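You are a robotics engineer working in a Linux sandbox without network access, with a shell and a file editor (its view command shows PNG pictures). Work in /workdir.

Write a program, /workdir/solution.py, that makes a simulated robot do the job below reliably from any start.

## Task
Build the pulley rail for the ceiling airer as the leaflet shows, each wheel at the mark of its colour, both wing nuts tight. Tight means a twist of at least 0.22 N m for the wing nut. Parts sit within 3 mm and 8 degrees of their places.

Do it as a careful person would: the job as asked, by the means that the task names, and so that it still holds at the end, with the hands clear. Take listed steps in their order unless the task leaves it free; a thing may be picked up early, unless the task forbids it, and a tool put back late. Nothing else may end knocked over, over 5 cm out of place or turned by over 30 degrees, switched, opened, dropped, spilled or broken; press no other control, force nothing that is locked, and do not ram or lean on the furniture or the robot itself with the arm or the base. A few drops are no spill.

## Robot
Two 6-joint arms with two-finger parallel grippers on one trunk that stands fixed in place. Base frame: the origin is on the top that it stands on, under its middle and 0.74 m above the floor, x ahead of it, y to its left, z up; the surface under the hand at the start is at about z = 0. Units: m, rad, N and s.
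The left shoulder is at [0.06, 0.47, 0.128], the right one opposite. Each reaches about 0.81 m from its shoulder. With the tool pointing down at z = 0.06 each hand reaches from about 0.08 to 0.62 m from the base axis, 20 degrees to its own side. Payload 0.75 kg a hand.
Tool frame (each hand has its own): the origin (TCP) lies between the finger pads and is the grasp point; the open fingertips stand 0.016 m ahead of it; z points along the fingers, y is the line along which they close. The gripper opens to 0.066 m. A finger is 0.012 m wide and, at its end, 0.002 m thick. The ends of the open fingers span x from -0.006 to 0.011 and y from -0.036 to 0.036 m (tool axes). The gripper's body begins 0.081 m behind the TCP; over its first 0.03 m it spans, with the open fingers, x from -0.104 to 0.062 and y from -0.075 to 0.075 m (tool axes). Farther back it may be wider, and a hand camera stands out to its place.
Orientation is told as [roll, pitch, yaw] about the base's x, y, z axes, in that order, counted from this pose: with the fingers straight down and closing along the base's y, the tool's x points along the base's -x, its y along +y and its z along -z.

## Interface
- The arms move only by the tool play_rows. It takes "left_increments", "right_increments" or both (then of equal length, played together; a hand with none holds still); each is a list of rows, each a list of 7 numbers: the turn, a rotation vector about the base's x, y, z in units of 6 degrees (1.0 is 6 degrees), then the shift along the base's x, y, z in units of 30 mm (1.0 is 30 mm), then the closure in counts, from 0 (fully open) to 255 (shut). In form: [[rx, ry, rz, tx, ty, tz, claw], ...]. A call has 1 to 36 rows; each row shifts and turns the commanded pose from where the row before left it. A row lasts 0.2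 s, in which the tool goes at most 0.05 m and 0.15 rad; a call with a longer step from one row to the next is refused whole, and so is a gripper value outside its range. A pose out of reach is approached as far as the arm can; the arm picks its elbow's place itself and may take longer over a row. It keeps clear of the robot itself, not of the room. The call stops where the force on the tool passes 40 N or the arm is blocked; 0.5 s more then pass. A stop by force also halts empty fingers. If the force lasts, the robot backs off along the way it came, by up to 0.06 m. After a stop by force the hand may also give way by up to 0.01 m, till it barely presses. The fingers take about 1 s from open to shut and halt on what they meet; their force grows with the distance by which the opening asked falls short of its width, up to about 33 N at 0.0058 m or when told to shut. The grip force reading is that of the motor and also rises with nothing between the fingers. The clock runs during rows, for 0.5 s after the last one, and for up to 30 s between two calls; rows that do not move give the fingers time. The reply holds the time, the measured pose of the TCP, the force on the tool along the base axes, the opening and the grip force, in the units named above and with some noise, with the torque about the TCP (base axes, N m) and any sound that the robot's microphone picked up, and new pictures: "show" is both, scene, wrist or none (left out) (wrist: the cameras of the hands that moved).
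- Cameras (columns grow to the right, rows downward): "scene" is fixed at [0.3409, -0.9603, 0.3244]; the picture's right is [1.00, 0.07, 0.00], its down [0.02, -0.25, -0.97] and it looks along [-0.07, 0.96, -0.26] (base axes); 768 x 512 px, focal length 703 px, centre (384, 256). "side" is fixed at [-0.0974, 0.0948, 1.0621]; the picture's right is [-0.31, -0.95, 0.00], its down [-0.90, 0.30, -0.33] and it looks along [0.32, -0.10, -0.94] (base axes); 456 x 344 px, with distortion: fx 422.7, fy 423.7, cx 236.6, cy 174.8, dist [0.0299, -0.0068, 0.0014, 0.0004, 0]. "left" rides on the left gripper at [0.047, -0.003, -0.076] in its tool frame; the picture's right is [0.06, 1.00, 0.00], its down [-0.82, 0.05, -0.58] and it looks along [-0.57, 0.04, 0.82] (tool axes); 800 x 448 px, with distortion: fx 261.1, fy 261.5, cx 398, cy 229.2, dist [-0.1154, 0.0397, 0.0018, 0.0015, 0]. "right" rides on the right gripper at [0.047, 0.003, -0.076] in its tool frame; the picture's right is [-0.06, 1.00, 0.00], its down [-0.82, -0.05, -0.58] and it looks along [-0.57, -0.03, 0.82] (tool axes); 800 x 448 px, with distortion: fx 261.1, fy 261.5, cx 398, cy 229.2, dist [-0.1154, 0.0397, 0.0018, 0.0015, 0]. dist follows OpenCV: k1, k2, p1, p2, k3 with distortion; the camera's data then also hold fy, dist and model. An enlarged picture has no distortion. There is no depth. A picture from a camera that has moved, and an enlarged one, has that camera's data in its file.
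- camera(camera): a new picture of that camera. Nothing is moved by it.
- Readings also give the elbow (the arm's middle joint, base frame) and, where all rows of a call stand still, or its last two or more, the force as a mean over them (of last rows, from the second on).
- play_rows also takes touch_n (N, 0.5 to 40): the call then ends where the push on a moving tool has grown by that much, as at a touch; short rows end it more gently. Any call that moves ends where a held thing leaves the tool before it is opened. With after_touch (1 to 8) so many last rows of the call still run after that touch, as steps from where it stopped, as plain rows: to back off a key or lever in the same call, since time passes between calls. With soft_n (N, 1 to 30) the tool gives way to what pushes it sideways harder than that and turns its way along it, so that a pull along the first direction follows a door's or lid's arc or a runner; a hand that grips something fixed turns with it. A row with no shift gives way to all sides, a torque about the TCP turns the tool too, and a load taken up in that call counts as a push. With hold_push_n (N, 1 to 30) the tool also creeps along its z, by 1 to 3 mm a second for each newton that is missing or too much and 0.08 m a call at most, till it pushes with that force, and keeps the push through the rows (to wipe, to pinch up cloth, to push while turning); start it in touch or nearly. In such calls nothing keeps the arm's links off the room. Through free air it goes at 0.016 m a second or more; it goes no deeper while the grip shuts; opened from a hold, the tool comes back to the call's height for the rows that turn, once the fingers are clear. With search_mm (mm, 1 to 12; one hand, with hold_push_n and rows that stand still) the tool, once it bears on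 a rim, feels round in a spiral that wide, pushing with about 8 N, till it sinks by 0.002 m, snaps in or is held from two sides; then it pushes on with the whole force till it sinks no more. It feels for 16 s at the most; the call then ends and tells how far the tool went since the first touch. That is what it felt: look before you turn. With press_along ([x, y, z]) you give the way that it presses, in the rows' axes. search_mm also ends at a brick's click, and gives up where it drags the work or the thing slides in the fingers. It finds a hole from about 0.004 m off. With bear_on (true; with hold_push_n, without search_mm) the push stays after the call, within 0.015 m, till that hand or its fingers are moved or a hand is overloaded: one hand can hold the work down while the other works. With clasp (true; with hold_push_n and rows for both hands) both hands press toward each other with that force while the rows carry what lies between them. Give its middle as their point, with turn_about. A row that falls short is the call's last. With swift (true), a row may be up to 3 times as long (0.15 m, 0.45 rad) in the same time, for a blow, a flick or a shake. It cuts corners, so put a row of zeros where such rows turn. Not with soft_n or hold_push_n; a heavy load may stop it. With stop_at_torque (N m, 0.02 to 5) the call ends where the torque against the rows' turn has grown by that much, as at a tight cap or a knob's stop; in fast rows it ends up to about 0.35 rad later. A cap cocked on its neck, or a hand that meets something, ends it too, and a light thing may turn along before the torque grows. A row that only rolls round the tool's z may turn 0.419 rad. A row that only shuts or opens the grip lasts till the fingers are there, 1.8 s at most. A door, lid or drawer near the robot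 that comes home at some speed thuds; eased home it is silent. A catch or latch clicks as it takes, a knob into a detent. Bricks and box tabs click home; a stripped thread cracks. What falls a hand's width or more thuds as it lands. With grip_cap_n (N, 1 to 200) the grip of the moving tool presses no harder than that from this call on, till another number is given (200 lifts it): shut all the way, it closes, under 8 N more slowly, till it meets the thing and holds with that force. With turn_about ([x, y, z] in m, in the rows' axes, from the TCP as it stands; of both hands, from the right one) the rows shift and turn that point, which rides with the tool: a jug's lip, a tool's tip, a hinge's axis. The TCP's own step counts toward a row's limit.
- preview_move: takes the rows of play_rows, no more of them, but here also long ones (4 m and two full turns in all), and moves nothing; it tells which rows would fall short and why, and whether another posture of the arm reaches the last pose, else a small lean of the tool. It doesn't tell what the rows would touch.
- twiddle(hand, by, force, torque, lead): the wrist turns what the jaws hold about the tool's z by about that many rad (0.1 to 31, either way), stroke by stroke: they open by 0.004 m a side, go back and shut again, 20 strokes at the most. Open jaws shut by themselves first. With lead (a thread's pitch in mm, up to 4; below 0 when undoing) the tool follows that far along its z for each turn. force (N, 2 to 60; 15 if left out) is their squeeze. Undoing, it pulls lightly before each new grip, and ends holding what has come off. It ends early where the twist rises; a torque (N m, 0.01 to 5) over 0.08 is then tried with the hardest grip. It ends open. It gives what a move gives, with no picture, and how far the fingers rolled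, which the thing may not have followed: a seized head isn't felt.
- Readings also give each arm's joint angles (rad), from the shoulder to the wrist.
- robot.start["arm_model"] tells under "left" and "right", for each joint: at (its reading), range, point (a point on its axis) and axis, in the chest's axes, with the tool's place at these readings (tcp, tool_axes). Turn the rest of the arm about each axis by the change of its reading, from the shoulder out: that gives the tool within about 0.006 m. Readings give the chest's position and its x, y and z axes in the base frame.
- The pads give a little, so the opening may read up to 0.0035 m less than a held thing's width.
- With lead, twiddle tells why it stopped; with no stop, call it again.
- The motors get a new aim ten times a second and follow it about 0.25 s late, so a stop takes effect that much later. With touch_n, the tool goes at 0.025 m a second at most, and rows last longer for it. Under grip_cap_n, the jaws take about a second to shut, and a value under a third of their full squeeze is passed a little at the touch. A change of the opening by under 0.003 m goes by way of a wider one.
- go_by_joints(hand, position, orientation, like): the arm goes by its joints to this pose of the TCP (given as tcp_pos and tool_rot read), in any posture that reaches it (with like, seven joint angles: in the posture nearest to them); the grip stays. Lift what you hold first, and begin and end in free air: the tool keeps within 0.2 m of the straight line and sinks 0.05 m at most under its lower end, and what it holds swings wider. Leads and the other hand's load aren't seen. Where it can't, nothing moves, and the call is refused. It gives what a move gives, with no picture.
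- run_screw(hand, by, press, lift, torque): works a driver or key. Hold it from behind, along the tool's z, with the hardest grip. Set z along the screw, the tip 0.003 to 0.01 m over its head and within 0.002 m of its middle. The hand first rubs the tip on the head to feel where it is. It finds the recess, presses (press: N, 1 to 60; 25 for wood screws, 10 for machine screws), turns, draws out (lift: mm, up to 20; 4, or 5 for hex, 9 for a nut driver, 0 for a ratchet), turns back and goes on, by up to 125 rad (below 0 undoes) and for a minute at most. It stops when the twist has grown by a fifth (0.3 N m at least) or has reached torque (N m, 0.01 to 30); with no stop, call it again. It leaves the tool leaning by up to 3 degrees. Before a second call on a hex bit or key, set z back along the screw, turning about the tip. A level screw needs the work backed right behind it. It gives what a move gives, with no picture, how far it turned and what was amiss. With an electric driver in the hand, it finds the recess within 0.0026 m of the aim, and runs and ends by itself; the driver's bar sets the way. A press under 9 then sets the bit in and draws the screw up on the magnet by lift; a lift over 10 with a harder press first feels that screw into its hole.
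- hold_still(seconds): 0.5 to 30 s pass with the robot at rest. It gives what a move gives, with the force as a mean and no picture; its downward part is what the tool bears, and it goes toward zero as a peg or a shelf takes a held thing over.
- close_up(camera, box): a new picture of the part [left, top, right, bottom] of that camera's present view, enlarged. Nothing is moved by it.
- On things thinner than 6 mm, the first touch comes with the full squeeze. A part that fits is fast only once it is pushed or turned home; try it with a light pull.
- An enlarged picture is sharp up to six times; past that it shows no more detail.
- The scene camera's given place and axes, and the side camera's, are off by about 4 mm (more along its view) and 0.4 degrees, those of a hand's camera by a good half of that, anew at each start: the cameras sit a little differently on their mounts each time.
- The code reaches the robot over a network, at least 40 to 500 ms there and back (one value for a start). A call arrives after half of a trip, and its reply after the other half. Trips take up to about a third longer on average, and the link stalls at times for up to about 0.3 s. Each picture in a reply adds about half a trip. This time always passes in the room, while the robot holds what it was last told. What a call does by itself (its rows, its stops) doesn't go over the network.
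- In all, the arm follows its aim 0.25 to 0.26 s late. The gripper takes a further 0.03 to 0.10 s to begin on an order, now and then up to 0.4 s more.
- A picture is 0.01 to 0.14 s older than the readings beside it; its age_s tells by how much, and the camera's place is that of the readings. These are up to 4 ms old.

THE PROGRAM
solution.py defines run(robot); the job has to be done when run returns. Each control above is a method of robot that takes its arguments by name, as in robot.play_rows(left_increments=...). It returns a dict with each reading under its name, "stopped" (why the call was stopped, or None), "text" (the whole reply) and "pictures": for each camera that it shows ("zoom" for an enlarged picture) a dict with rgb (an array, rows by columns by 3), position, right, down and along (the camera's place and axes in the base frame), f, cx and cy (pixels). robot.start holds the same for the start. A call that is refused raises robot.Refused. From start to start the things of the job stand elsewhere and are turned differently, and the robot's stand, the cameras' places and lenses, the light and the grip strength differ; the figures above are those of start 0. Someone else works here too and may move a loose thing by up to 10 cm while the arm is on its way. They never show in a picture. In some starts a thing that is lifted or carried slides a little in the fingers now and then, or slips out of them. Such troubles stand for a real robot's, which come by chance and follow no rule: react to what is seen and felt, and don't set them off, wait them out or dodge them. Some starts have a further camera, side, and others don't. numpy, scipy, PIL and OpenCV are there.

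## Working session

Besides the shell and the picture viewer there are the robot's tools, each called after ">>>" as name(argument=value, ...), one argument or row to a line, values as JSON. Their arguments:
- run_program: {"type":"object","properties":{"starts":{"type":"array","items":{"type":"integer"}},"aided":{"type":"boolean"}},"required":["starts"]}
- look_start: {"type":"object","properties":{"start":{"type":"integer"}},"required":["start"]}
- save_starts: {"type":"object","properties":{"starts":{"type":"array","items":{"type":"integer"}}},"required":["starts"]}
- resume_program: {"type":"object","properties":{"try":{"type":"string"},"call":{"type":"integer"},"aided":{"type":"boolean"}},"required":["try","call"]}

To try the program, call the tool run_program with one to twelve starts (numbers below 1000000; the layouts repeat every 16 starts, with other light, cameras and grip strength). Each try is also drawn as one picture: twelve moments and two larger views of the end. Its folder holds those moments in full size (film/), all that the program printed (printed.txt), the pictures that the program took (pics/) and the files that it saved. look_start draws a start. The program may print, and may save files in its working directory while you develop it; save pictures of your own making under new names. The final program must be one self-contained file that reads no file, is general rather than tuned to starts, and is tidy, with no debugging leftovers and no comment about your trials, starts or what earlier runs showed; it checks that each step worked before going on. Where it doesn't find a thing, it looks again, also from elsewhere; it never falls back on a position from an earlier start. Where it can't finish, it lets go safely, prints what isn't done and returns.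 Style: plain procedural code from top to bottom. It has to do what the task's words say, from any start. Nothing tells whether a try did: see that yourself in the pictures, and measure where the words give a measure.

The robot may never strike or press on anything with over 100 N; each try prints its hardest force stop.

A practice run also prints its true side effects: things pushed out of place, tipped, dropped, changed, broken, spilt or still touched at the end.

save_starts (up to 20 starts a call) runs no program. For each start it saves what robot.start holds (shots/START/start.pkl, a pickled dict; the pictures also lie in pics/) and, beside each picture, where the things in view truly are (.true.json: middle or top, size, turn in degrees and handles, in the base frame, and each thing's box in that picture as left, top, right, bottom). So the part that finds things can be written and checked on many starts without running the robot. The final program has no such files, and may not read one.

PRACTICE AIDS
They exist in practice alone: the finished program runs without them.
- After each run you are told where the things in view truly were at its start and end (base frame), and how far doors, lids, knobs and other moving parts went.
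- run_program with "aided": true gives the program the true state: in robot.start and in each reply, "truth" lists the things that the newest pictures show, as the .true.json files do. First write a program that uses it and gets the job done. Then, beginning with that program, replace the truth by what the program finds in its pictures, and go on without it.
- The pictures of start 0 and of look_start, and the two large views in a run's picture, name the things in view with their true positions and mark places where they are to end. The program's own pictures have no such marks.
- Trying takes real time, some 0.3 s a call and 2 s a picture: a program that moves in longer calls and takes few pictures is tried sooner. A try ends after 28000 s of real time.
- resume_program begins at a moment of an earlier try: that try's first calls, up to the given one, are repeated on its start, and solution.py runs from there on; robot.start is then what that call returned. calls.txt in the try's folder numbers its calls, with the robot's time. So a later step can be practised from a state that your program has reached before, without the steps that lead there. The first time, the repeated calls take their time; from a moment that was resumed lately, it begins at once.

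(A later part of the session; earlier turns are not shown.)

>>> run_program(
  starts=[25,26,29,30,31,32,33,34,35,36,37,39],
)

```text
start 25: the program ran to its end; ended at 1741 s after 755 calls; force stops 0; side effects: none; picture: runs/033_start25/film.png
truly, at the start (base frame, m): steel pulley rail middle [0.318, -0.064, 0.02], turned -97.0 degrees; white guide roller middle [0.274, -0.334, 0.009], turned 138.0 degrees; white guide roller middle [0.22, -0.305, 0.009], turned -141.0 degrees; white guide roller middle [0.186, -0.332, 0.009], turned -31.0 degrees; brass bush middle [0.43, 0.176, 0.009], turned -81.0 degrees; red pulley wheel middle [0.335, 0.26, 0.007], turned 146.0 degrees; brass bush middle [0.519, 0.272, 0.009], turned 12.0 degrees; yellow pulley wheel middle [0.179, 0.204, 0.007], turned 139.0 degrees; brass bush middle [0.43, 0.22, 0.009], turned 2.0 degrees; green pulley wheel middle [0.428, 0.296, 0.007], turned -100.0 degrees; brass bush middle [0.3, 0.151, 0.009], turned -100.0 degrees; blue pulley wheel middle [0.203, 0.281, 0.007], turned 73.0 degrees; teal cover plate middle [0.43, -0.05, 0.014], turned -90.0 degrees; black spacer middle [0.362, -0.336, 0.009], turned -36.0 degrees; orange fibre washer middle [0.43, -0.268, 0.016], turned -90.0 degrees; black spacer middle [0.593, -0.35, 0.009], turned 100.0 degrees
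truly, at the end (base frame, m): steel pulley rail middle [0.312, -0.055, 0.02], turned -97.0 degrees; white guide roller middle [0.325, -0.121, 0.014], turned -179.0 degrees; white guide roller middle [0.339, 0.006, 0.014], turned -86.0 degrees; white guide roller middle [0.332, -0.058, 0.014], turned -1.0 degrees; brass bush middle [0.306, -0.087, 0.014], turned -117.0 degrees; red pulley wheel middle [0.321, 0.041, 0.014], turned 117.0 degrees; brass bush middle [0.321, 0.04, 0.014], turned -18.0 degrees; yellow pulley wheel middle [0.313, -0.024, 0.014], turned 108.0 degrees; brass bush middle [0.313, -0.024, 0.014], turned -44.0 degrees; green pulley wheel middle [0.306, -0.087, 0.014], turned 170.0 degrees; brass bush middle [0.299, -0.151, 0.014], turned -146.0 degrees; blue pulley wheel middle [0.299, -0.151, 0.014], turned 44.0 degrees; teal cover plate middle [0.31, -0.055, 0.025], turned -97.0 degrees; black spacer middle [0.327, 0.089, 0.014], turned -7.0 degrees; orange fibre washer middle [0.327, 0.089, 0.029], turned 38.0 degrees; black spacer middle [0.293, -0.199, 0.014], turned 173.0 degrees
Setback: something is in the way of the fingers at the nut
The rail is built and both wing nuts are tight.

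start 26: the program ran to its end; ended at 1978 s after 891 calls; force stops 0; side effects: none; picture: runs/033_start26/film.png
truly, at the start (base frame, m): steel pulley rail middle [0.297, -0.031, 0.02], turned -95.0 degrees; white guide roller middle [0.187, -0.28, 0.009], turned 165.0 degrees; white guide roller middle [0.285, -0.371, 0.009], turned 144.0 degrees; white guide roller middle [0.223, -0.092, 0.009], turned 88.0 degrees; brass bush middle [0.088, 0.104, 0.009], turned -92.0 degrees; red pulley wheel middle [0.361, 0.232, 0.007], turned -100.0 degrees; brass bush middle [0.153, 0.098, 0.009], turned -10.0 degrees; yellow pulley wheel middle [0.28, 0.201, 0.007], turned -69.0 degrees; brass bush middle [0.279, 0.287, 0.009], turned 94.0 degrees; green pulley wheel middle [0.431, 0.278, 0.007], turned -84.0 degrees; brass bush middle [0.573, 0.23, 0.009], turned 52.0 degrees; blue pulley wheel middle [0.177, 0.294, 0.007], turned -21.0 degrees; teal cover plate middle [0.421, -0.021, 0.014], turned -91.0 degrees; black spacer middle [0.206, -0.435, 0.009], turned 25.0 degrees; orange fibre washer middle [0.419, -0.239, 0.016], turned -91.0 degrees; black spacer middle [0.546, -0.392, 0.009], turned -96.0 degrees
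truly, at the end (base frame, m): steel pulley rail middle [0.296, -0.029, 0.02], turned -95.0 degrees; white guide roller middle [0.322, 0.033, 0.014], turned 86.0 degrees; brass bush middle [0.291, -0.061, 0.014], turned -93.0 degrees; red pulley wheel middle [0.303, 0.067, 0.014], turned -116.0 degrees; brass bush middle [0.285, -0.125, 0.014], turned -15.0 degrees; yellow pulley wheel middle [0.297, 0.003, 0.014], turned -99.0 degrees; brass bush middle [0.303, 0.067, 0.014], turned 78.0 degrees; green pulley wheel middle [0.29, -0.061, 0.014], turned -145.0 degrees; brass bush middle [0.297, 0.003, 0.014], turned -12.0 degrees; blue pulley wheel middle [0.285, -0.124, 0.014], turned -51.0 degrees; teal cover plate middle [0.293, -0.03, 0.025], turned -95.0 degrees; black spacer middle [0.28, -0.173, 0.014], turned 55.0 degrees; orange fibre washer middle [0.307, 0.116, 0.029], turned -8.0 degrees; black spacer middle [0.307, 0.115, 0.014], turned -21.0 degrees; orange fibre washer middle [0.281, -0.174, 0.029], turned -97.0 degrees; wing nut middle [0.307, 0.115, 0.041], turned -67.0 degrees
Setback: the bush was not gripped
Setback: the nut was not seen on its stud
Setback: the nut was not seen on its stud
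Setback: the nut was not seen on its stud
Setback: the nut was not seen on its stud
Setback: the nut was not seen on its stud
Not done: nut

start 29: the program ran to its end; ended at 1801 s after 769 calls; force stops 0; side effects: none; picture: runs/033_start29/film.png
truly, at the start (base frame, m): steel pulley rail middle [0.312, -0.095, 0.02], turned -89.0 degrees; white guide roller middle [0.361, -0.421, 0.009], turned -43.0 degrees; white guide roller middle [0.208, -0.127, 0.009], turned 72.0 degrees; white guide roller middle [0.25, -0.386, 0.009], turned 35.0 degrees; brass bush middle [0.116, -0.127, 0.009], turned 137.0 degrees; red pulley wheel middle [0.346, 0.158, 0.007], turned -155.0 degrees; brass bush middle [0.239, -0.057, 0.009], turned 28.0 degrees; yellow pulley wheel middle [0.154, 0.121, 0.007], turned 34.0 degrees; brass bush middle [0.425, 0.166, 0.009], turned 26.0 degrees; green pulley wheel middle [0.432, 0.25, 0.007], turned 94.0 degrees; brass bush middle [0.47, 0.115, 0.009], turned 134.0 degrees; blue pulley wheel middle [0.145, 0.227, 0.007], turned -69.0 degrees; teal cover plate middle [0.416, -0.09, 0.014], turned -90.0 degrees; black spacer middle [0.4, -0.449, 0.009], turned -20.0 degrees; orange fibre washer middle [0.416, -0.308, 0.016], turned -90.0 degrees; black spacer middle [0.188, -0.175, 0.009], turned -39.0 degrees
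truly, at the end (base frame, m): steel pulley rail middle [0.31, -0.099, 0.02], turned -89.0 degrees; white guide roller middle [0.331, -0.163, 0.014], turned 32.0 degrees; white guide roller middle [0.328, -0.035, 0.014], turned 103.0 degrees; white guide roller middle [0.329, -0.099, 0.014], turned 80.0 degrees; brass bush middle [0.31, -0.196, 0.014], turned 108.0 degrees; red pulley wheel middle [0.305, -0.004, 0.014], turned -170.0 degrees; brass bush middle [0.308, -0.132, 0.014], turned 41.0 degrees; yellow pulley wheel middle [0.307, -0.068, 0.014], turned 33.0 degrees; brass bush middle [0.305, -0.004, 0.014], turned 14.0 degrees; green pulley wheel middle [0.308, -0.132, 0.014], turned 94.0 degrees; brass bush middle [0.307, -0.068, 0.014], turned 106.0 degrees; blue pulley wheel middle [0.31, -0.196, 0.014], turned -100.0 degrees; teal cover plate middle [0.307, -0.099, 0.025], turned -88.0 degrees; black spacer middle [0.312, -0.244, 0.014], turned 26.0 degrees; orange fibre washer middle [0.304, 0.046, 0.029], turned -106.0 degrees; black spacer middle [0.304, 0.046, 0.014], turned -44.0 degrees
Setback: the nut was not gripped on its stud
The rail is built and both wing nuts are tight.

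start 30: the program ran to its end; ended at 696 s after 322 calls; force stops 0; side effects: none; picture: runs/033_start30/film.png
truly, at the start (base frame, m): steel pulley rail middle [0.333, -0.064, 0.02], turned -86.0 degrees; white guide roller middle [0.482, -0.401, 0.009], turned 11.0 degrees; white guide roller middle [0.264, -0.181, 0.009], turned 36.0 degrees; white guide roller middle [0.287, -0.369, 0.009], turned 77.0 degrees; brass bush middle [0.273, 0.275, 0.009], turned 94.0 degrees; red pulley wheel middle [0.313, 0.196, 0.007], turned -98.0 degrees; brass bush middle [0.497, -0.024, 0.009], turned 35.0 degrees; yellow pulley wheel middle [0.081, 0.112, 0.007], turned 60.0 degrees; brass bush middle [0.18, 0.119, 0.009], turned 168.0 degrees; green pulley wheel middle [0.402, 0.275, 0.007], turned -114.0 degrees; brass bush middle [0.454, 0.159, 0.009], turned 176.0 degrees; blue pulley wheel middle [0.193, 0.306, 0.007], turned 97.0 degrees; teal cover plate middle [0.431, -0.07, 0.014], turned -90.0 degrees; black spacer middle [0.541, -0.309, 0.009], turned -66.0 degrees; orange fibre washer middle [0.431, -0.288, 0.016], turned -90.0 degrees; black spacer middle [0.263, -0.406, 0.009], turned 11.0 degrees
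truly, at the end (base frame, m): steel pulley rail middle [0.329, -0.071, 0.02], turned -86.0 degrees; white guide roller middle [0.353, -0.133, 0.014], turned 86.0 degrees; white guide roller middle [0.344, -0.005, 0.014], turned 66.0 degrees; white guide roller middle [0.349, -0.069, 0.014], turned 137.0 degrees; brass bush middle [0.32, 0.025, 0.014], turned 79.0 degrees; red pulley wheel middle [0.313, 0.196, 0.007], turned -98.0 degrees; brass bush middle [0.497, -0.024, 0.009], turned 35.0 degrees; yellow pulley wheel middle [0.081, 0.112, 0.007], turned 60.0 degrees; brass bush middle [0.325, -0.038, 0.014], turned 169.0 degrees; green pulley wheel middle [0.402, 0.275, 0.007], turned -114.0 degrees; brass bush middle [0.394, 0.11, 0.009], turned -37.0 degrees; blue pulley wheel middle [0.193, 0.306, 0.007], turned 97.0 degrees; teal cover plate middle [0.431, -0.07, 0.014], turned -90.0 degrees; black spacer middle [0.317, 0.074, 0.014], turned -97.0 degrees; orange fibre washer middle [0.431, -0.288, 0.016], turned -90.0 degrees; black spacer middle [0.338, -0.216, 0.014], turned 40.0 degrees
Setback: the bush slipped out of the fingers
Setback: the bush is not where it was
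Setback: the bush is not where it was
Setback: the bush is not where it was
Setback: the bush is not where it was
Setback: the bush is not where it was
Not done: bush, bush, red, yellow, green, blue, plate, washer, washer, nut, nut

start 31: the program ran to its end; ended at 1814 s after 809 calls; force stops 0; side effects: none; picture: runs/033_start31/film.png
truly, at the start (base frame, m): steel pulley rail middle [0.257, -0.087, 0.02], turned 86.0 degrees; white guide roller middle [0.262, -0.408, 0.009], turned 74.0 degrees; white guide roller middle [0.346, -0.161, 0.009], turned -75.0 degrees; white guide roller middle [0.485, -0.34, 0.009], turned 119.0 degrees; brass bush middle [0.287, 0.161, 0.009], turned -82.0 degrees; red pulley wheel middle [0.327, 0.228, 0.007], turned -110.0 degrees; brass bush middle [0.41, 0.13, 0.009], turned -115.0 degrees; yellow pulley wheel middle [0.344, 0.155, 0.007], turned -76.0 degrees; brass bush middle [0.086, 0.015, 0.009], turned 105.0 degrees; green pulley wheel middle [0.307, 0.322, 0.007], turned 61.0 degrees; brass bush middle [0.269, 0.25, 0.009], turned 70.0 degrees; blue pulley wheel middle [0.099, 0.283, 0.007], turned -46.0 degrees; teal cover plate middle [0.405, -0.089, 0.014], turned -90.0 degrees; black spacer middle [0.329, -0.346, 0.009], turned 3.0 degrees; orange fibre washer middle [0.406, -0.307, 0.016], turned -90.0 degrees; black spacer middle [0.104, -0.141, 0.009], turned 31.0 degrees
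truly, at the end (base frame, m): steel pulley rail middle [0.253, -0.094, 0.02], turned 87.0 degrees; white guide roller middle [0.23, -0.158, 0.014], turned 133.0 degrees; white guide roller middle [0.237, -0.029, 0.014], turned 0.0 degrees; white guide roller middle [0.233, -0.093, 0.014], turned 179.0 degrees; brass bush middle [0.257, -0.063, 0.014], turned -93.0 degrees; red pulley wheel middle [0.25, -0.19, 0.014], turned -139.0 degrees; brass bush middle [0.253, -0.127, 0.014], turned -144.0 degrees; yellow pulley wheel middle [0.253, -0.127, 0.014], turned -91.0 degrees; brass bush middle [0.25, -0.19, 0.014], turned -180.0 degrees; green pulley wheel middle [0.257, -0.063, 0.014], turned -61.0 degrees; brass bush middle [0.26, 0.001, 0.014], turned 24.0 degrees; teal cover plate middle [0.255, -0.095, 0.025], turned -93.0 degrees; black spacer middle [0.248, -0.239, 0.014], turned 19.0 degrees; orange fibre washer middle [0.263, 0.05, 0.029], turned -96.0 degrees; black spacer middle [0.263, 0.05, 0.014], turned 32.0 degrees; orange fibre washer middle [0.247, -0.239, 0.029], turned -78.0 degrees
Setback: the yellow is not where it was
Setback: the nut is not on its seat
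Setback: no nut was found
Setback: the nut is not where it was
Setback: the nut is not where it was
Setback: the nut is not where it was
Setback: the nut is not where it was
Not done: nut

start 32: the program did not end by itself; ended at 91 s after 37 calls; force stops 0; side effects: none; picture: runs/033_start32/film.png
truly, at the start (base frame, m): steel pulley rail middle [0.308, -0.046, 0.02], turned -92.0 degrees; white guide roller middle [0.205, -0.164, 0.009], turned 131.0 degrees; white guide roller middle [0.385, -0.408, 0.009], turned -20.0 degrees; white guide roller middle [0.476, -0.407, 0.009], turned 46.0 degrees; brass bush middle [0.179, 0.128, 0.009], turned -45.0 degrees; red pulley wheel middle [0.308, 0.182, 0.007], turned -115.0 degrees; brass bush middle [0.325, 0.286, 0.009], turned 27.0 degrees; yellow pulley wheel middle [0.069, 0.096, 0.007], turned -121.0 degrees; brass bush middle [0.237, 0.001, 0.009], turned 139.0 degrees; green pulley wheel middle [0.386, 0.319, 0.007], turned 168.0 degrees; brass bush middle [0.426, 0.15, 0.009], turned 123.0 degrees; blue pulley wheel middle [0.112, 0.234, 0.007], turned 12.0 degrees; teal cover plate middle [0.431, -0.078, 0.014], turned -90.0 degrees; black spacer middle [0.19, -0.252, 0.009], turned 164.0 degrees; orange fibre washer middle [0.432, -0.296, 0.016], turned -90.0 degrees; black spacer middle [0.215, -0.074, 0.009], turned -156.0 degrees
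truly, at the end (base frame, m): steel pulley rail middle [0.308, -0.046, 0.02], turned -92.0 degrees; white guide roller middle [0.205, -0.164, 0.009], turned 131.0 degrees; white guide roller middle [0.385, -0.408, 0.009], turned -20.0 degrees; white guide roller middle [0.476, -0.407, 0.009], turned 46.0 degrees; brass bush middle [0.179, 0.128, 0.009], turned -45.0 degrees; red pulley wheel middle [0.308, 0.182, 0.007], turned -115.0 degrees; brass bush middle [0.325, 0.286, 0.009], turned 27.0 degrees; yellow pulley wheel middle [0.069, 0.096, 0.007], turned -121.0 degrees; brass bush middle [0.237, 0.001, 0.009], turned 139.0 degrees; green pulley wheel middle [0.386, 0.319, 0.007], turned 168.0 degrees; brass bush middle [0.426, 0.15, 0.009], turned 123.0 degrees; blue pulley wheel middle [0.112, 0.234, 0.007], turned 12.0 degrees; teal cover plate middle [0.431, -0.078, 0.014], turned -90.0 degrees; black spacer middle [0.19, -0.252, 0.009], turned 164.0 degrees; orange fibre washer middle [0.432, -0.296, 0.016], turned -90.0 degrees; black spacer middle [0.215, -0.074, 0.009], turned -156.0 degrees

start 33: the program ran to its end; ended at 1834 s after 838 calls; force stops 0; side effects: none; picture: runs/033_start33/film.png
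truly, at the start (base frame, m): steel pulley rail middle [0.302, -0.05, 0.02], turned -90.0 degrees; white guide roller middle [0.363, -0.133, 0.009], turned 99.0 degrees; white guide roller middle [0.298, -0.393, 0.009], turned -27.0 degrees; white guide roller middle [0.182, -0.419, 0.009], turned 0.0 degrees; brass bush middle [0.41, 0.271, 0.009], turned 137.0 degrees; red pulley wheel middle [0.395, 0.188, 0.007], turned -135.0 degrees; brass bush middle [0.235, -0.004, 0.009], turned 63.0 degrees; yellow pulley wheel middle [0.211, 0.19, 0.007], turned 32.0 degrees; brass bush middle [0.21, 0.057, 0.009], turned 31.0 degrees; green pulley wheel middle [0.324, 0.276, 0.007], turned -74.0 degrees; brass bush middle [0.365, -0.063, 0.009], turned -137.0 degrees; blue pulley wheel middle [0.122, 0.17, 0.007], turned 13.0 degrees; teal cover plate middle [0.43, -0.05, 0.014], turned -90.0 degrees; black spacer middle [0.217, -0.082, 0.009], turned -87.0 degrees; orange fibre washer middle [0.43, -0.268, 0.016], turned -90.0 degrees; black spacer middle [0.238, -0.278, 0.009], turned 168.0 degrees
truly, at the end (base frame, m): steel pulley rail middle [0.301, -0.046, 0.02], turned -90.0 degrees; white guide roller middle [0.32, 0.018, 0.014], turned 177.0 degrees; white guide roller middle [0.321, -0.046, 0.014], turned 33.0 degrees; white guide roller middle [0.321, -0.11, 0.014], turned 60.0 degrees; brass bush middle [0.298, 0.05, 0.014], turned 104.0 degrees; red pulley wheel middle [0.298, 0.05, 0.014], turned -151.0 degrees; brass bush middle [0.299, -0.078, 0.014], turned 63.0 degrees; yellow pulley wheel middle [0.299, -0.014, 0.014], turned 3.0 degrees; brass bush middle [0.299, -0.014, 0.014], turned 32.0 degrees; green pulley wheel middle [0.299, -0.078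, 0.014], turned -120.0 degrees; brass bush middle [0.299, -0.142, 0.014], turned -136.0 degrees; blue pulley wheel middle [0.3, -0.142, 0.014], turned -1.0 degrees; teal cover plate middle [0.299, -0.046, 0.025], turned -89.0 degrees; black spacer middle [0.298, 0.099, 0.014], turned -72.0 degrees; orange fibre washer middle [0.298, 0.099, 0.029], turned -30.0 degrees; black spacer middle [0.3, -0.191, 0.014], turned 169.0 degrees
Setback: the roller was not gripped
Setback: the nut was not seen on its stud
Setback: the nut was not seen on its stud
Setback: the nut was not seen on its stud
Setback: the nut was not seen on its stud
The rail is built and both wing nuts are tight.

start 34: the program ran to its end; ended at 1738 s after 788 calls; force stops 0; side effects: none; picture: runs/033_start34/film.png
truly, at the start (base frame, m): steel pulley rail middle [0.302, 0.0, 0.02], turned -90.0 degrees; white guide roller middle [0.219, -0.067, 0.009], turned -162.0 degrees; white guide roller middle [0.185, -0.338, 0.009], turned -56.0 degrees; white guide roller middle [0.087, -0.045, 0.009], turned -17.0 degrees; brass bush middle [0.369, -0.024, 0.009], turned 19.0 degrees; red pulley wheel middle [0.282, 0.281, 0.007], turned -118.0 degrees; brass bush middle [0.364, 0.253, 0.009], turned -147.0 degrees; yellow pulley wheel middle [0.126, 0.181, 0.007], turned -105.0 degrees; brass bush middle [0.548, 0.233, 0.009], turned -148.0 degrees; green pulley wheel middle [0.465, 0.302, 0.007], turned 68.0 degrees; brass bush middle [0.489, 0.233, 0.009], turned -136.0 degrees; blue pulley wheel middle [0.247, 0.39, 0.007], turned 125.0 degrees; teal cover plate middle [0.453, -0.002, 0.014], turned -93.0 degrees; black spacer middle [0.443, -0.35, 0.009],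 turned 106.0 degrees; orange fibre washer middle [0.442, -0.219, 0.016], turned -93.0 degrees; black spacer middle [0.203, -0.197, 0.009], turned -11.0 degrees
truly, at the end (base frame, m): steel pulley rail middle [0.301, 0.0, 0.02], turned -90.0 degrees; white guide roller middle [0.321, 0.0, 0.014], turned 169.0 degrees; white guide roller middle [0.321, -0.064, 0.014], turned -27.0 degrees; white guide roller middle [0.321, 0.064, 0.014], turned -18.0 degrees; brass bush middle [0.299, -0.096, 0.014], turned 19.0 degrees; red pulley wheel middle [0.3, 0.096, 0.014], turned -133.0 degrees; yellow pulley wheel middle [0.299, 0.032, 0.014], turned -105.0 degrees; green pulley wheel middle [0.299, -0.032, 0.014], turned 8.0 degrees; blue pulley wheel middle [0.299, -0.096, 0.014], turned 4.0 degrees; teal cover plate middle [0.299, -0.001, 0.025], turned -90.0 degrees; black spacer middle [0.299, -0.145, 0.014], turned 151.0 degrees; orange fibre washer middle [0.3, 0.145, 0.029], turned -17.0 degrees; black spacer middle [0.299, 0.145, 0.014], turned 17.0 degrees; orange fibre washer middle [0.298, -0.145, 0.029], turned -105.0 degrees; wing nut middle [0.3, 0.145, 0.041], turned -59.0 degrees; wing nut middle [0.299, -0.145, 0.041], turned -174.0 degrees
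Setback: the nut was not seen on its stud
Setback: the nut was not seen on its stud
Setback: the nut was not seen on its stud
The rail is built and both wing nuts are tight.

start 35: the program ran to its end; ended at 1470 s after 736 calls; force stops 0; side effects: none; picture: runs/033_start35/film.png
truly, at the start (base frame, m): steel pulley rail middle [0.318, -0.049, 0.02], turned -83.0 degrees; white guide roller middle [0.089, -0.238, 0.009], turned -43.0 degrees; white guide roller middle [0.245, -0.308, 0.009], turned -161.0 degrees; white guide roller middle [0.355, -0.277, 0.009], turned 93.0 degrees; brass bush middle [0.229, -0.15, 0.009], turned 82.0 degrees; red pulley wheel middle [0.324, 0.183, 0.007], turned 106.0 degrees; brass bush middle [0.207, 0.17, 0.009], turned -12.0 degrees; yellow pulley wheel middle [0.135, -0.009, 0.007], turned -85.0 degrees; brass bush middle [0.5, 0.006, 0.009], turned -65.0 degrees; green pulley wheel middle [0.336, 0.262, 0.007], turned -113.0 degrees; brass bush middle [0.358, 0.324, 0.009], turned -144.0 degrees; blue pulley wheel middle [0.162, 0.259, 0.007], turned 94.0 degrees; teal cover plate middle [0.43, -0.05, 0.014], turned -90.0 degrees; black spacer middle [0.308, -0.277, 0.009], turned -15.0 degrees; orange fibre washer middle [0.43, -0.268, 0.016], turned -90.0 degrees; black spacer middle [0.509, -0.433, 0.009], turned -157.0 degrees
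truly, at the end (base frame, m): steel pulley rail middle [0.312, -0.049, 0.02], turned -84.0 degrees; white guide roller middle [0.325, 0.016, 0.014], turned -119.0 degrees; white guide roller middle [0.339, -0.111, 0.014], turned -161.0 degrees; white guide roller middle [0.332, -0.047, 0.014], turned 122.0 degrees; brass bush middle [0.321, -0.145, 0.014], turned 65.0 degrees; red pulley wheel middle [0.3, 0.046, 0.014], turned 89.0 degrees; brass bush middle [0.307, -0.018, 0.014], turned -44.0 degrees; yellow pulley wheel middle [0.307, -0.018, 0.014], turned -41.0 degrees; brass bush middle [0.313, -0.081, 0.014], turned -111.0 degrees; green pulley wheel middle [0.313, -0.081, 0.014], turned -159.0 degrees; brass bush middle [0.3, 0.046, 0.014], turned -175.0 degrees; blue pulley wheel middle [0.321, -0.145, 0.014], turned 63.0 degrees; teal cover plate middle [0.309, -0.049, 0.025], turned -84.0 degrees; black spacer middle [0.295, 0.095, 0.014], turned 4.0 degrees; orange fibre washer middle [0.294, 0.095, 0.029], turned -12.0 degrees; black spacer middle [0.326, -0.194, 0.014], turned -114.0 degrees
The rail is built and both wing nuts are tight.

start 36: the program ran to its end; ended at 1638 s after 656 calls; force stops 0; side effects: none; picture: runs/033_start36/film.png
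truly, at the start (base frame, m): steel pulley rail middle [0.309, -0.031, 0.02], turned -93.0 degrees; white guide roller middle [0.157, -0.335, 0.009], turned 56.0 degrees; white guide roller middle [0.061, -0.274, 0.009], turned 166.0 degrees; white guide roller middle [0.219, -0.249, 0.009], turned -132.0 degrees; brass bush middle [0.202, -0.093, 0.009], turned -98.0 degrees; red pulley wheel middle [0.223, 0.189, 0.007], turned -71.0 degrees; brass bush middle [0.206, 0.014, 0.009], turned -152.0 degrees; yellow pulley wheel middle [0.205, 0.076, 0.007], turned 169.0 degrees; brass bush middle [0.415, 0.16, 0.009], turned -143.0 degrees; green pulley wheel middle [0.316, 0.241, 0.007], turned -81.0 degrees; brass bush middle [0.196, 0.269, 0.009], turned 178.0 degrees; blue pulley wheel middle [0.098, 0.13, 0.007], turned 71.0 degrees; teal cover plate middle [0.43, -0.05, 0.014], turned -90.0 degrees; black spacer middle [0.146, -0.056, 0.009], turned 167.0 degrees; orange fibre washer middle [0.43, -0.268, 0.016], turned -90.0 degrees; black spacer middle [0.357, -0.44, 0.009], turned -56.0 degrees
truly, at the end (base frame, m): steel pulley rail middle [0.31, -0.034, 0.02], turned -93.0 degrees; white guide roller middle [0.327, -0.098, 0.014], turned 71.0 degrees; white guide roller middle [0.33, -0.035, 0.014], turned 151.0 degrees; white guide roller middle [0.333, 0.029, 0.014], turned -134.0 degrees; brass bush middle [0.304, -0.129, 0.014], turned -109.0 degrees; red pulley wheel middle [0.313, 0.062, 0.014], turned -71.0 degrees; brass bush middle [0.307, -0.066, 0.014], turned -151.0 degrees; yellow pulley wheel middle [0.31, -0.002, 0.014], turned 169.0 degrees; brass bush middle [0.309, -0.001, 0.014], turned -174.0 degrees; green pulley wheel middle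 [0.307, -0.066, 0.014], turned -112.0 degrees; brass bush middle [0.313, 0.062, 0.014], turned 177.0 degrees; blue pulley wheel middle [0.303, -0.129, 0.014], turned 41.0 degrees; teal cover plate middle [0.308, -0.034, 0.025], turned -93.0 degrees; black spacer middle [0.315, 0.111, 0.014], turned -178.0 degrees; orange fibre washer middle [0.315, 0.111, 0.029], turned -18.0 degrees; black spacer middle [0.302, -0.178, 0.014], turned -12.0 degrees
The rail is built and both wing nuts are tight.

start 37: the program ran to its end; ended at 1242 s after 552 calls; force stops 0; side effects: none; picture: runs/033_start37/film.png
truly, at the start (base frame, m): steel pulley rail middle [0.234, -0.079, 0.02], turned 88.0 degrees; white guide roller middle [0.447, -0.402, 0.009], turned 148.0 degrees; white guide roller middle [0.056, -0.331, 0.009], turned -100.0 degrees; white guide roller middle [0.501, -0.354, 0.009], turned -117.0 degrees; brass bush middle [0.088, 0.176, 0.009], turned 174.0 degrees; red pulley wheel middle [0.344, 0.071, 0.007], turned -122.0 degrees; brass bush middle [0.446, 0.269, 0.009], turned -5.0 degrees; yellow pulley wheel middle [0.27, 0.169, 0.007], turned -92.0 degrees; brass bush middle [0.508, 0.251, 0.009], turned 61.0 degrees; green pulley wheel middle [0.365, 0.28, 0.007], turned 44.0 degrees; brass bush middle [0.369, 0.166, 0.009], turned 41.0 degrees; blue pulley wheel middle [0.177, 0.155, 0.007], turned -74.0 degrees; teal cover plate middle [0.458, 0.009, 0.014], turned -88.0 degrees; black spacer middle [0.337, -0.233, 0.009], turned 27.0 degrees; orange fibre washer middle [0.466, -0.209, 0.016], turned -88.0 degrees; black spacer middle [0.211, -0.329, 0.009], turned 38.0 degrees
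truly, at the end (base frame, m): steel pulley rail middle [0.234, -0.073, 0.02], turned 88.0 degrees; white guide roller middle [0.212, -0.137, 0.014], turned -151.0 degrees; white guide roller middle [0.216, -0.009, 0.014], turned -115.0 degrees; white guide roller middle [0.214, -0.073, 0.014], turned -58.0 degrees; brass bush middle [0.235, -0.105, 0.014], turned -173.0 degrees; red pulley wheel middle [0.233, -0.169, 0.014], turned -108.0 degrees; yellow pulley wheel middle [0.235, -0.106, 0.014], turned -109.0 degrees; green pulley wheel middle [0.237, -0.041, 0.014], turned -15.0 degrees; brass bush middle [0.233, -0.169, 0.014], turned 9.0 degrees; blue pulley wheel middle [0.239, 0.023, 0.014], turned -75.0 degrees; teal cover plate middle [0.235, -0.073, 0.025], turned -92.0 degrees; black spacer middle [0.241, 0.071, 0.014], turned 59.0 degrees; orange fibre washer middle [0.241, 0.072, 0.029], turned -56.0 degrees; black spacer middle [0.231, -0.218, 0.014], turned 52.0 degrees; orange fibre washer middle [0.231, -0.218, 0.029], turned -119.0 degrees; wing nut middle [0.179, 0.033, 0.007], turned 105.0 degrees
Setback: the nut is not on its seat
Setback: the nut is not where it was
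Setback: the nut is not where it was
Setback: the nut is not where it was
Setback: the nut is not where it was
Not done: nut, nut

start 39: the program ran to its end; ended at 1714 s after 779 calls; force stops 0; side effects: none; picture: runs/033_start39/film.png
truly, at the start (base frame, m): steel pulley rail middle [0.302, -0.046, 0.02], turned -78.0 degrees; white guide roller middle [0.379, -0.419, 0.009], turned -7.0 degrees; white guide roller middle [0.276, -0.291, 0.009], turned 162.0 degrees; brass bush middle [0.096, 0.326, 0.009], turned 47.0 degrees; red pulley wheel middle [0.356, 0.185, 0.007], turned -80.0 degrees; brass bush middle [0.293, 0.328, 0.009], turned 117.0 degrees; yellow pulley wheel middle [0.258, 0.197, 0.007], turned -113.0 degrees; brass bush middle [0.108, 0.032, 0.009], turned -41.0 degrees; green pulley wheel middle [0.429, 0.287, 0.007], turned 86.0 degrees; brass bush middle [0.662, 0.204, 0.009], turned 63.0 degrees; blue pulley wheel middle [0.177, 0.205, 0.007], turned -10.0 degrees; teal cover plate middle [0.443, -0.022, 0.014], turned -89.0 degrees; black spacer middle [0.27, -0.429, 0.009], turned -159.0 degrees; orange fibre washer middle [0.447, -0.24, 0.016], turned -89.0 degrees; black spacer middle [0.313, -0.368, 0.009], turned -154.0 degrees; orange fibre washer middle [0.447, -0.294, 0.016], turned -89.0 degrees
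truly, at the end (base frame, m): steel pulley rail middle [0.293, -0.055, 0.02], turned -79.0 degrees; white guide roller middle [0.312, -0.051, 0.014], turned 62.0 degrees; white guide roller middle [0.325, -0.114, 0.014], turned 67.0 degrees; white guide roller middle [0.299, 0.011, 0.014], turned 131.0 degrees; brass bush middle [0.284, -0.024, 0.014], turned 62.0 degrees; red pulley wheel middle [0.272, 0.039, 0.014], turned -94.0 degrees; brass bush middle [0.272, 0.039, 0.014], turned 102.0 degrees; yellow pulley wheel middle [0.285, -0.025, 0.014], turned -114.0 degrees; brass bush middle [0.31, -0.15, 0.014], turned -44.0 degrees; green pulley wheel middle [0.297, -0.087, 0.014], turned 40.0 degrees; brass bush middle [0.297, -0.087, 0.014], turned 32.0 degrees; blue pulley wheel middle [0.31, -0.15, 0.014], turned -40.0 degrees; teal cover plate middle [0.291, -0.056, 0.025], turned -79.0 degrees; black spacer middle [0.319, -0.198, 0.014], turned -131.0 degrees; orange fibre washer middle [0.263, 0.086, 0.029], turned -78.0 degrees; black spacer middle [0.263, 0.086, 0.014], turned -80.0 degrees
Setback: the bush is not where it was
The rail is built and both wing nuts are tight.
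```

```bash
cd /workdir; cat runs/033_start32/printed.txt | tail -20; tail -3 runs/033_start32/calls.txt | cut -c1-200; tail -3 runs/033_start32/trace.txt | cut -c1-200; for s in 26 31 37; do echo "== $s"; sed -n '/step 16/,$p' runs/033_start$s/trace.txt | sed -E 's/ m[0-9]+//g' | grep -v -E "^ +\((r|p),(True|False|np)" | cut -c1-1500 | head -24; done
```

```text
35 86.5 s play_rows
36 88.5 s play_rows
37 90.8 s play_rows
[19] calibrated [-0.3 -0.1  0.2  1.8  1.7  0.9]
    m1 m2 (r,True,[(0.43),(0.84)]) m1 (r,True,((0.86),)) m0 (p,True,((0.81),)) m1 (r,True,((0.83),)) m0 (p,True,((0.85),)) m1 (r,True,((0.89),)) (p,False,None) m1 (r,True,((0.86),)) m0 (p,True,((0.88)
[37] calibrated [ 1.2  0.2 -0.  -3.1  0.8 -0. ]
== 26
[476] step 16
    
[477] nut [ 0.265 -0.255] right 0 90 1.04 over
    (see,(0.69),([-0.1, 0.1, 1.6]),([-0.2, 0.1])) (see,(0.64),([0.3,0. ,0.3]),([0.,0.])) 1.2/7/0.3 1.0/4/0.2 (at,([ 0. ,-0.2, 0.4])) (gap,0.016) (held,(0.78),([ 0.6,-0.8,-0.3,-0.2,-0. ,-1.1])) 1.2/8/0.7 0.2/3/0.7 (down,(1.2)) 
[496] nut [ 0.161 -0.004] left 0 270 0.01 
    (see,(0.85),([0.2,1.5,1.8]),([-0.4,-0.2])) 0.2/7/0.3 0.4/4/0.2 (at,([ 0. ,-0.5,-1.1])) (gap,0.016) (turn,60) (rail,((0.98),)) (held,(0.74),([ 0.8,-0. ,-0.3, 0.1, 0.1,-1. ])) (stud,(0.69),([0.6,0.4])) 1.0/7/0.1 0.7/4/0.3 (tip,([0.5,0. ,8.3]),[-1.7,0.0,9.1]) (stroke,None,([ 1.2,-0.4, 7.2])) (rail,((0.92),)) (see,(0.76),([1.5,0.5,0.6]),([ 0.2,-0.6])) (see,(0.75),([0. ,1.1,2. ]),([0.1,0.4])) (N,(39.0),(2.0),0.09,False) (see,(0.79),([ 0.1,-0.3,-0.6]),([0.5,0.5])) (N,(38.4),(1.9),0.09,False) (see,(0.77),([ 0.3, 0. ,-0.4]),([0.2,0.7])) (N,(38.0),(1.8),0.15,False) (see,(0.8),([ 0.2,-0.2,-0.5]),([-0.1,-0.1])) (N,(37.5),(1.7),0.05,False) (see,(0.75),([-0.1, 0. ,-0.9]),([-0.2,-0.1])) (N,(36.6),(1.8),0.06,False) (see,(0.78),([ 0.1,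 0.1,-0.5]),([-0. ,-0.1])) (N,(36.0),(1.8),0.08,False) (see,(0.72),([ 0. , 0.2,-0.8]),([-0.1,-0.2])) (N,(35.2),(1.8),0.08,False) (see,(0.8),([ 0. ,-0.1,-0.4]),([-0.1,-0.2])) (N,(34.8),(1.8),0.05,False) (see,(0.79),([ 0.4,-0.3,-0.7]),([-0.1,-0.3])) (N,(34.1),(1.6),0.07,False) (see,(0.78),([-0.3, 0.1,-0.8]),([-0. ,-0.1])) (N,(33.3),(1.7),0.08,False) (see,(0.62),([ 0.2, 0.2,-0.4]),([ 0.1,-0.1])) (N,(32.9),(1.6),0.14,False) (see,(0.75),([-0. ,-0.4,-0.6]),([0.2,0.4])) (N,(32.3),(1.6),-0.14,True) 0.21 0.2 0.19 0.19 0.23 0.14 0.27 0.31 0.32 0.36 0.39 0.45 (see,(0.83),([ 0.8,-0.1,-0.2]),([-0.3,-0.1])) (see,(0.75),([-0.6, 0.2, 0.5]),([ 0.,-0.])) (rail,((0.84),))
[620] step 17
    
[622] nut [ 0.42  -0.387] right 0 84 0.09 
    (see,(0.66),([0.4,0.3,1.1]),([-0.,-0.])) 
[625] nut [ 0.42  -0.387] right 0 291 0.11 
    (see,(0.56),([-0.3, 1.4, 0.4]),([ 0.2,-0.2])) (see,(0.71),([-0. , 0.2,-0.1]),([ 0.1,-0.3])) 0.6/7/0.0 0.3/4/0.0 (at,([-0.1, 1.4, 0. ])) (gap,0.0159) (turn,120) (rail,((0.95),)) (held,(0.69),([ 0. ,-0.2,-0.6, 0.4,-0.1,-1.2])) (stud,(0.55),([0.9,0.3])) 1.1/7/0.4 0.8/2/0.4 0.5/1/0.6 (tip,([0.3,0.2,8.5]),[0.2,1.3,8.9]) (stroke,None,([0. ,0.2,8. ])) (rail,((0.91),)) (see,(0.51),([0.8,1.1,0.3]),([-0.2, 0.1])) (see,(0.54),([ 0.5,-0.4, 2.3]),([0.2,0.3])) (N,(39.3),(2.0),0.12,False) (see,(0.68),([ 0.1, 0.1,-0.6]),([-0.5, 0.4])) (N,(38.7),(2.0),0.12,False) (see,(0.66),([-0.9, 0.4,-0.5]),([-0.6, 0.4])) (N,(38.2),(1.9),0.12,False) (see,(0.54),([-0.3,-0.5,-1.2]),([0.5,0.2])) (N,(37.0),(2.0),0.1,False) (see,(0.66),([ 0.7, 0.1,-0.6]),([-0.2, 0.3])) (N,(36.4),(2.0),0.09,False) (see,(0.64),([ 0.4,-0. ,-0.5]),([-0.3, 0.4])) (N,(35.9),(2.0),0.12,False) (see,(0.45),([-0.1, 0. ,-0.5]),([ 0.6,-0. ])) (see,(0.48),([ 0. ,-0. ,-0.6]),([0. ,0.3])) (see,(0.67),([-0.3, 0. ,-0.5]),([ 0.5,-0.1])) (N,(35.4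),(2.0),0.12,False) (see,(0.53),([-0.5, 0.7, 0.1]),([ 0.4,-0.3])) (N,(35.5),(1.7),0.13,False) (see,(0.63),([-0.1,-0.7,-1.3]),([-0.6, 0.2])) (N,(34.2),(2.0),0.12,False) (see,(0.63),([ 0.3,-0.1,-0.7]),([-0.5, 0.2])) (N,(33.5),(2.0),0.11,False) (see,(0.62),([ 0.3, 0. ,-0.5]),([-0.5,-0.1])) (N,(33.0),(2.0),0.11,False) (see,(0.5),([-0.3,-0.1,-0.9]),([0.2,0.1])) (see,(0.64),([-0.2,-0.2,-0.9]),([0.1,0.2])) (N,(32.0),(2.0),-0.14,True) 0.14 0.14 0.19 0.21 0.16 0.14 0.17 0.11 0.16 0.24 0.25 0.21 0.3 0.36 0.31 0
[768] Setback: the nut was not seen on its stud
[790] [('roller', array([0.694, 0.14 ]), 0.07), ('washer', array([ 0.697, -0.013]), 0.08)]
    (see,(0.76),([ 0.4,-0.2,-4.9]),([0.2,0.3])) (see,(0.45),([-1.3, 0.7, 2.1]),([-0.5,-0.2])) (see,(0.46),([-1.2, 0.7, 2.1]),([-0.3,-0.1])) (see,(0.44),([-1. , 0.8, 1.9]),([-0. , 0.1]))
[798] Setback: the nut was not seen on its stud
[820] []
    (see,(0.76),([ 0.6,-0.2,-5.1]),([0. ,0.2])) (see,(0.46),([-1.2, 0.8, 1.8]),([-0.1, 0.4])) (see,(0.46),([-1.3, 0.9, 2.6]),([-0.5,-0.4])) (see,(0.44),([-1.3, 0.7, 2.6]),([-0.2, 0.2]))
[828] Setback: the nut was not seen on its stud
[850] []
    (see,(0.76),([ 0.4,-0.3,-4.8]),([0.1,0.2])) (see,(0.45),([-1.1, 1. , 3.1]),([0. ,0.1])) (see,(0.46),([-1.4, 0.8, 2.3]),([-0.2,-0.2])) (see,(0.44),([-1.4, 0.8, 2.9]),([-0.6,-0.2]))
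[858] Setback: the nut was not seen on its stud
[880] [('roller', array([0.694, 0.144]), 0.08)]
    (see,(0.74),([ 0.8,-0.3,-4.8]),([0.1,0.3])) (see,(0.45),([-1.2, 0.8, 2. ]),([-0.3, 0.1])) (see,(0.47),([-1.2, 0.7, 1.9]),([-0.2, 0.3])) (see,(0.45),([-1.3, 0.6, 1.8]),([-0. , 0.3]))
== 31
[504] step 16
    
[505] nut [ 0.263 -0.329] right 0 340 0.61 
    (see,(0.55),([-1.8,-0.3, 2.3]),([ 0.3,-0.1])) (see,(0.73),([-0.1,-0.3,-0.3]),([0.4,0.4])) 0.8/7/0.1 0.4/4/0.1 (at,([ 0.6,-0.8,-0.3])) (gap,0.016) (turn,-60) (rail,((0.95),)) (held,(0.72),([-0.1,-0.9,-0.7, 0.3, 0. ,-0.8])) (stud,(0.62),([0.3,0.6])) 0.4/5/0.6 0.9/4/0.6 1.2/1/0.6 0.6/-2/0.9 | 0.8/6/0.2 1.8/6/0.4 0.7/1/0.1 (tip,([ 0.7, 0.8,10.4]),[1.4,6.2,10.0]) (stroke,None,([ 7.5, 0.1,10.5])) (rail,((0.85),)) (see,(0.19),([ 3.2, 1.8,-5. ]),([-0.1, 0. ])) (rail,((0.84),)) (see,(0.16),([0.8,5.6,1.6]),([-0.3,-0.1])) (rail,((0.79),)) (see,(0.18),([-0.6, 0.8, 5.6]),([-0.2, 0.4])) (rail,((0.81),)) (see,(0.12),([ 2.8,-0.9, 4.9]),([0.4,0.3]))
[542] Setback: the nut is not on its seat
[562] [('nut', array([ 0.41 , -0.447]), 0.41)]
    
[563] nut [ 0.41  -0.447] right 0 355 0.46 
    (see,(0.7),([-1.1,-0.8, 3.2]),([0.2,0.3])) 
[566] nut [ 0.409 -0.447] right 0 23 0.46 
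    (see,(0.68),([ 0.2,-0.5, 0.4]),([0.1,1. ])) 1.7/7/0.4 0.5/4/0.4 (at,([ 0.5,-0.3,-0. ])) (gap,0.0161) (turn,-60) (rail,((0.93),)) (held,(0.4),([-2.6,-3.3,-0.2, 0.8, 0. ,-3.2])) (rail,((0.92),)) (held,(0.53),([-0.8, 0.1, 2.9,-0.1,-0.1,-1.9])) (stud,(0.63),([0.9,0.5])) touched | 0.6/6/0.2 0.7/3/0.4 (tip,([ 0.2,-0.2, 8.4]),[2.0,4.1,8.5]) (stroke,None,([1. ,1. ,7.7])) (rail,((0.86),)) (see,(0.73),([ 0.1, 0.4,-0. ]),([-0.2, 0.1])) (see,(0.73),([-0.1, 0.1, 2.4]),([-0.3,-0.3])) (N,(39.4),(2.0),0.1,False) (see,(0.82),([ 0.9, 0. ,-0.4]),([-0.1,-0.3])) (N,(39.0),(1.7),0.12,False) (see,(0.82),([ 0.2,-0.3,-0.5]),([-0. ,-0.1])) (N,(38.5),(1.6),0.09,False) (see,(0.81),([-0.1, 0.1,-0.8]),([ 0.1,-0.2])) (N,(37.6),(1.7),0.09,False) (see,(0.65),([ 0. , 0.2,-0.6]),([-0.1,-0.2])) (N,(37.1),(1.7),0.1,False) (see,(0.81),([-0.3, 0.1,-0.7]),([-0.,-0.])) (N,(36.4),(1.8),0.12,False) (see,(0.83),([ 0. ,-0.3,-0.5]),([0. ,0.1])) (N,(35.8),(1.7),0.06,False) (see,(0.73),([-0.3, 0.1,-0.2]),([-0.3,-0.2])) (N,(35.7),(1.9),0.11,False) (see,(0.83),([ 0.1, 0. ,-0.9]),([-0.2,-0.3])) (N,(34.8),(1.9),0.09,False) (see,(0.64),([-0.1,-0.2,-0.8]),([-0.2,-0.2])) (N,(34.0),(1.9),0.08,False) (see,(0.82),([-0.2,-0.3,-0.2]),([0.6,0.7])) (N,(33.7),(1.9),0.11,False) (see,(0.66),([ 0.1, 0.3,-1. ]),([-0.1,-0.1])) (N,(32.7),(1.9),-0.14,True) 0.17 0.23 0.15 0.19 0.17 0.17 0.14 0.15 0.14 0.2 0.2 0.27 0.28 0.29 0.37 0.36 0.37 0.42 0.51 (see,(0.77),([ 0.3, 0.2,-0.6]),([0.3,0.4])) (see,(0.5),([-0.9,-0.2, 2.4]),([-0. , 0.3])) (see,
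[708] step 17
    
[708] Setback: no nut was found
[727] [('nut', array([0.334, 0.085]), 0.53)]
    
[729] nut [0.334 0.085] left 0 347 1.04 over
    (see,(0.27),([ 8.9, 3.5,13.2]),([-0.1, 0.4]))
[731] Setback: the nut is not where it was
[752] [('nut', array([0.334, 0.085]), 0.54)]
    
[754] nut [0.334 0.085] left 0 345 1.03 over
    (see,(0.25),([ 7.4, 3.8,16.9]),([ 0.1,-0.1]))
[756] Setback: the nut is not where it was
== 37
[395] step 16
    
[396] nut [ 0.354 -0.362] right 0 66 1.05 over
    (see,(0.66),([ 1.8,-0.3, 1.8]),([-0.4, 0.3])) (see,(0.79),([-0.1,-0.1, 0.1]),([0.5,0.1])) 0.9/8/0.2 0.1/3/0.3 (at,([ 0.8,-0.5,-0.7])) (gap,0.0159) (held,(0.8),([ 0.8, 0.3,-0. ,-0.4, 0.2,-0.2])) 0.5/8/0.7 0.3/4/0.7 (down,(1.6)) 
[415] nut [0.145 0.04 ] left 0 270 0.02 
    (see,(0.8),([0.9,1.2,3.2]),([-0. ,-0.2])) 0.5/7/0.5 2.6/3/0.8 0.3/1/0.5 (at,([ 1. ,-2.3, 2.3])) (at,([ 0.8, 0.6,-0.8])) (gap,0.0157) (turn,-120) (rail,((0.93),)) (held,(0.75),([-1.1,-0.1,-0.2,-0. ,-0.1,-1.2])) (stud,(0.45),([ 1. ,-0.1])) 1.8/8/0.3 1.5/3/0.2 2.0/0/0.7 2.0/-2/0.8 | 1.0/7/0.3 0.4/2/0.2 (tip,([-0.2,-0.9,10.9]),[0.2,-0.6,10.4]) (stroke,None,([-4. ,-2.6,10.1])) (rail,((0.91),)) (see,(0.19),([ 2.8,-0.9,-3.1]),([-0. , 0.3])) (rail,((0.89),)) (see,(0.22),([ 1.6,-0.2,-7.5]),([0.2,0.3])) (rail,((0.82),)) (see,(0.19),([ 1. ,-6.1, 3.4]),([-0.2,-0.5])) (rail,((0.87),)) (see,(0.21),([ 3.7,-0.6,-1.4]),([-0.1,-0.1]))
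[451] Setback: the nut is not on its seat
[470] [('nut', array([0.176, 0.036]), 0.62), ('nut', array([ 0.428, -0.457]), 0.39), ('washer', array([ 0.719, -0.011]), 0.09)]
    
[472] nut [0.176 0.036] left 0 285 2.45 
    (see,(0.2),([-2.4,-0.6, 9.2]),([-0.1, 0.2]))
[474] Setback: the nut is not where it was
[495] [('nut', array([0.176, 0.036]), 0.59), ('nut', array([ 0.427, -0.457]), 0.42), ('washer', array([ 0.465, -0.261]), 0.09)]
    
[497] nut [0.176 0.036] left 0 285 2.45 
    (see,(0.23),([-2.5,-0.7, 9.2]),([-0.6, 0.3]))
[499] Setback: the nut is not where it was
[520] [('nut', array([0.176, 0.036]), 0.58), ('nut', array([ 0.426, -0.457]), 0.39), ('washer', array([0.238, 0.542]), 0.07)]
    
[522] nut [0.176 0.036] left 0 285 2.45 
    (see,(0.25),([-1.8,-1.9,-7.1]),([ 0. ,-0.1]))
[524] Setback: the nut is not where it was
[545] [('bush', array([0.26 , 0.539]), 0.08), ('nut', array([ 0.427, -0.458]), 0.47), ('nut', array([0.176, 0.036]), 0.59)]
    
```

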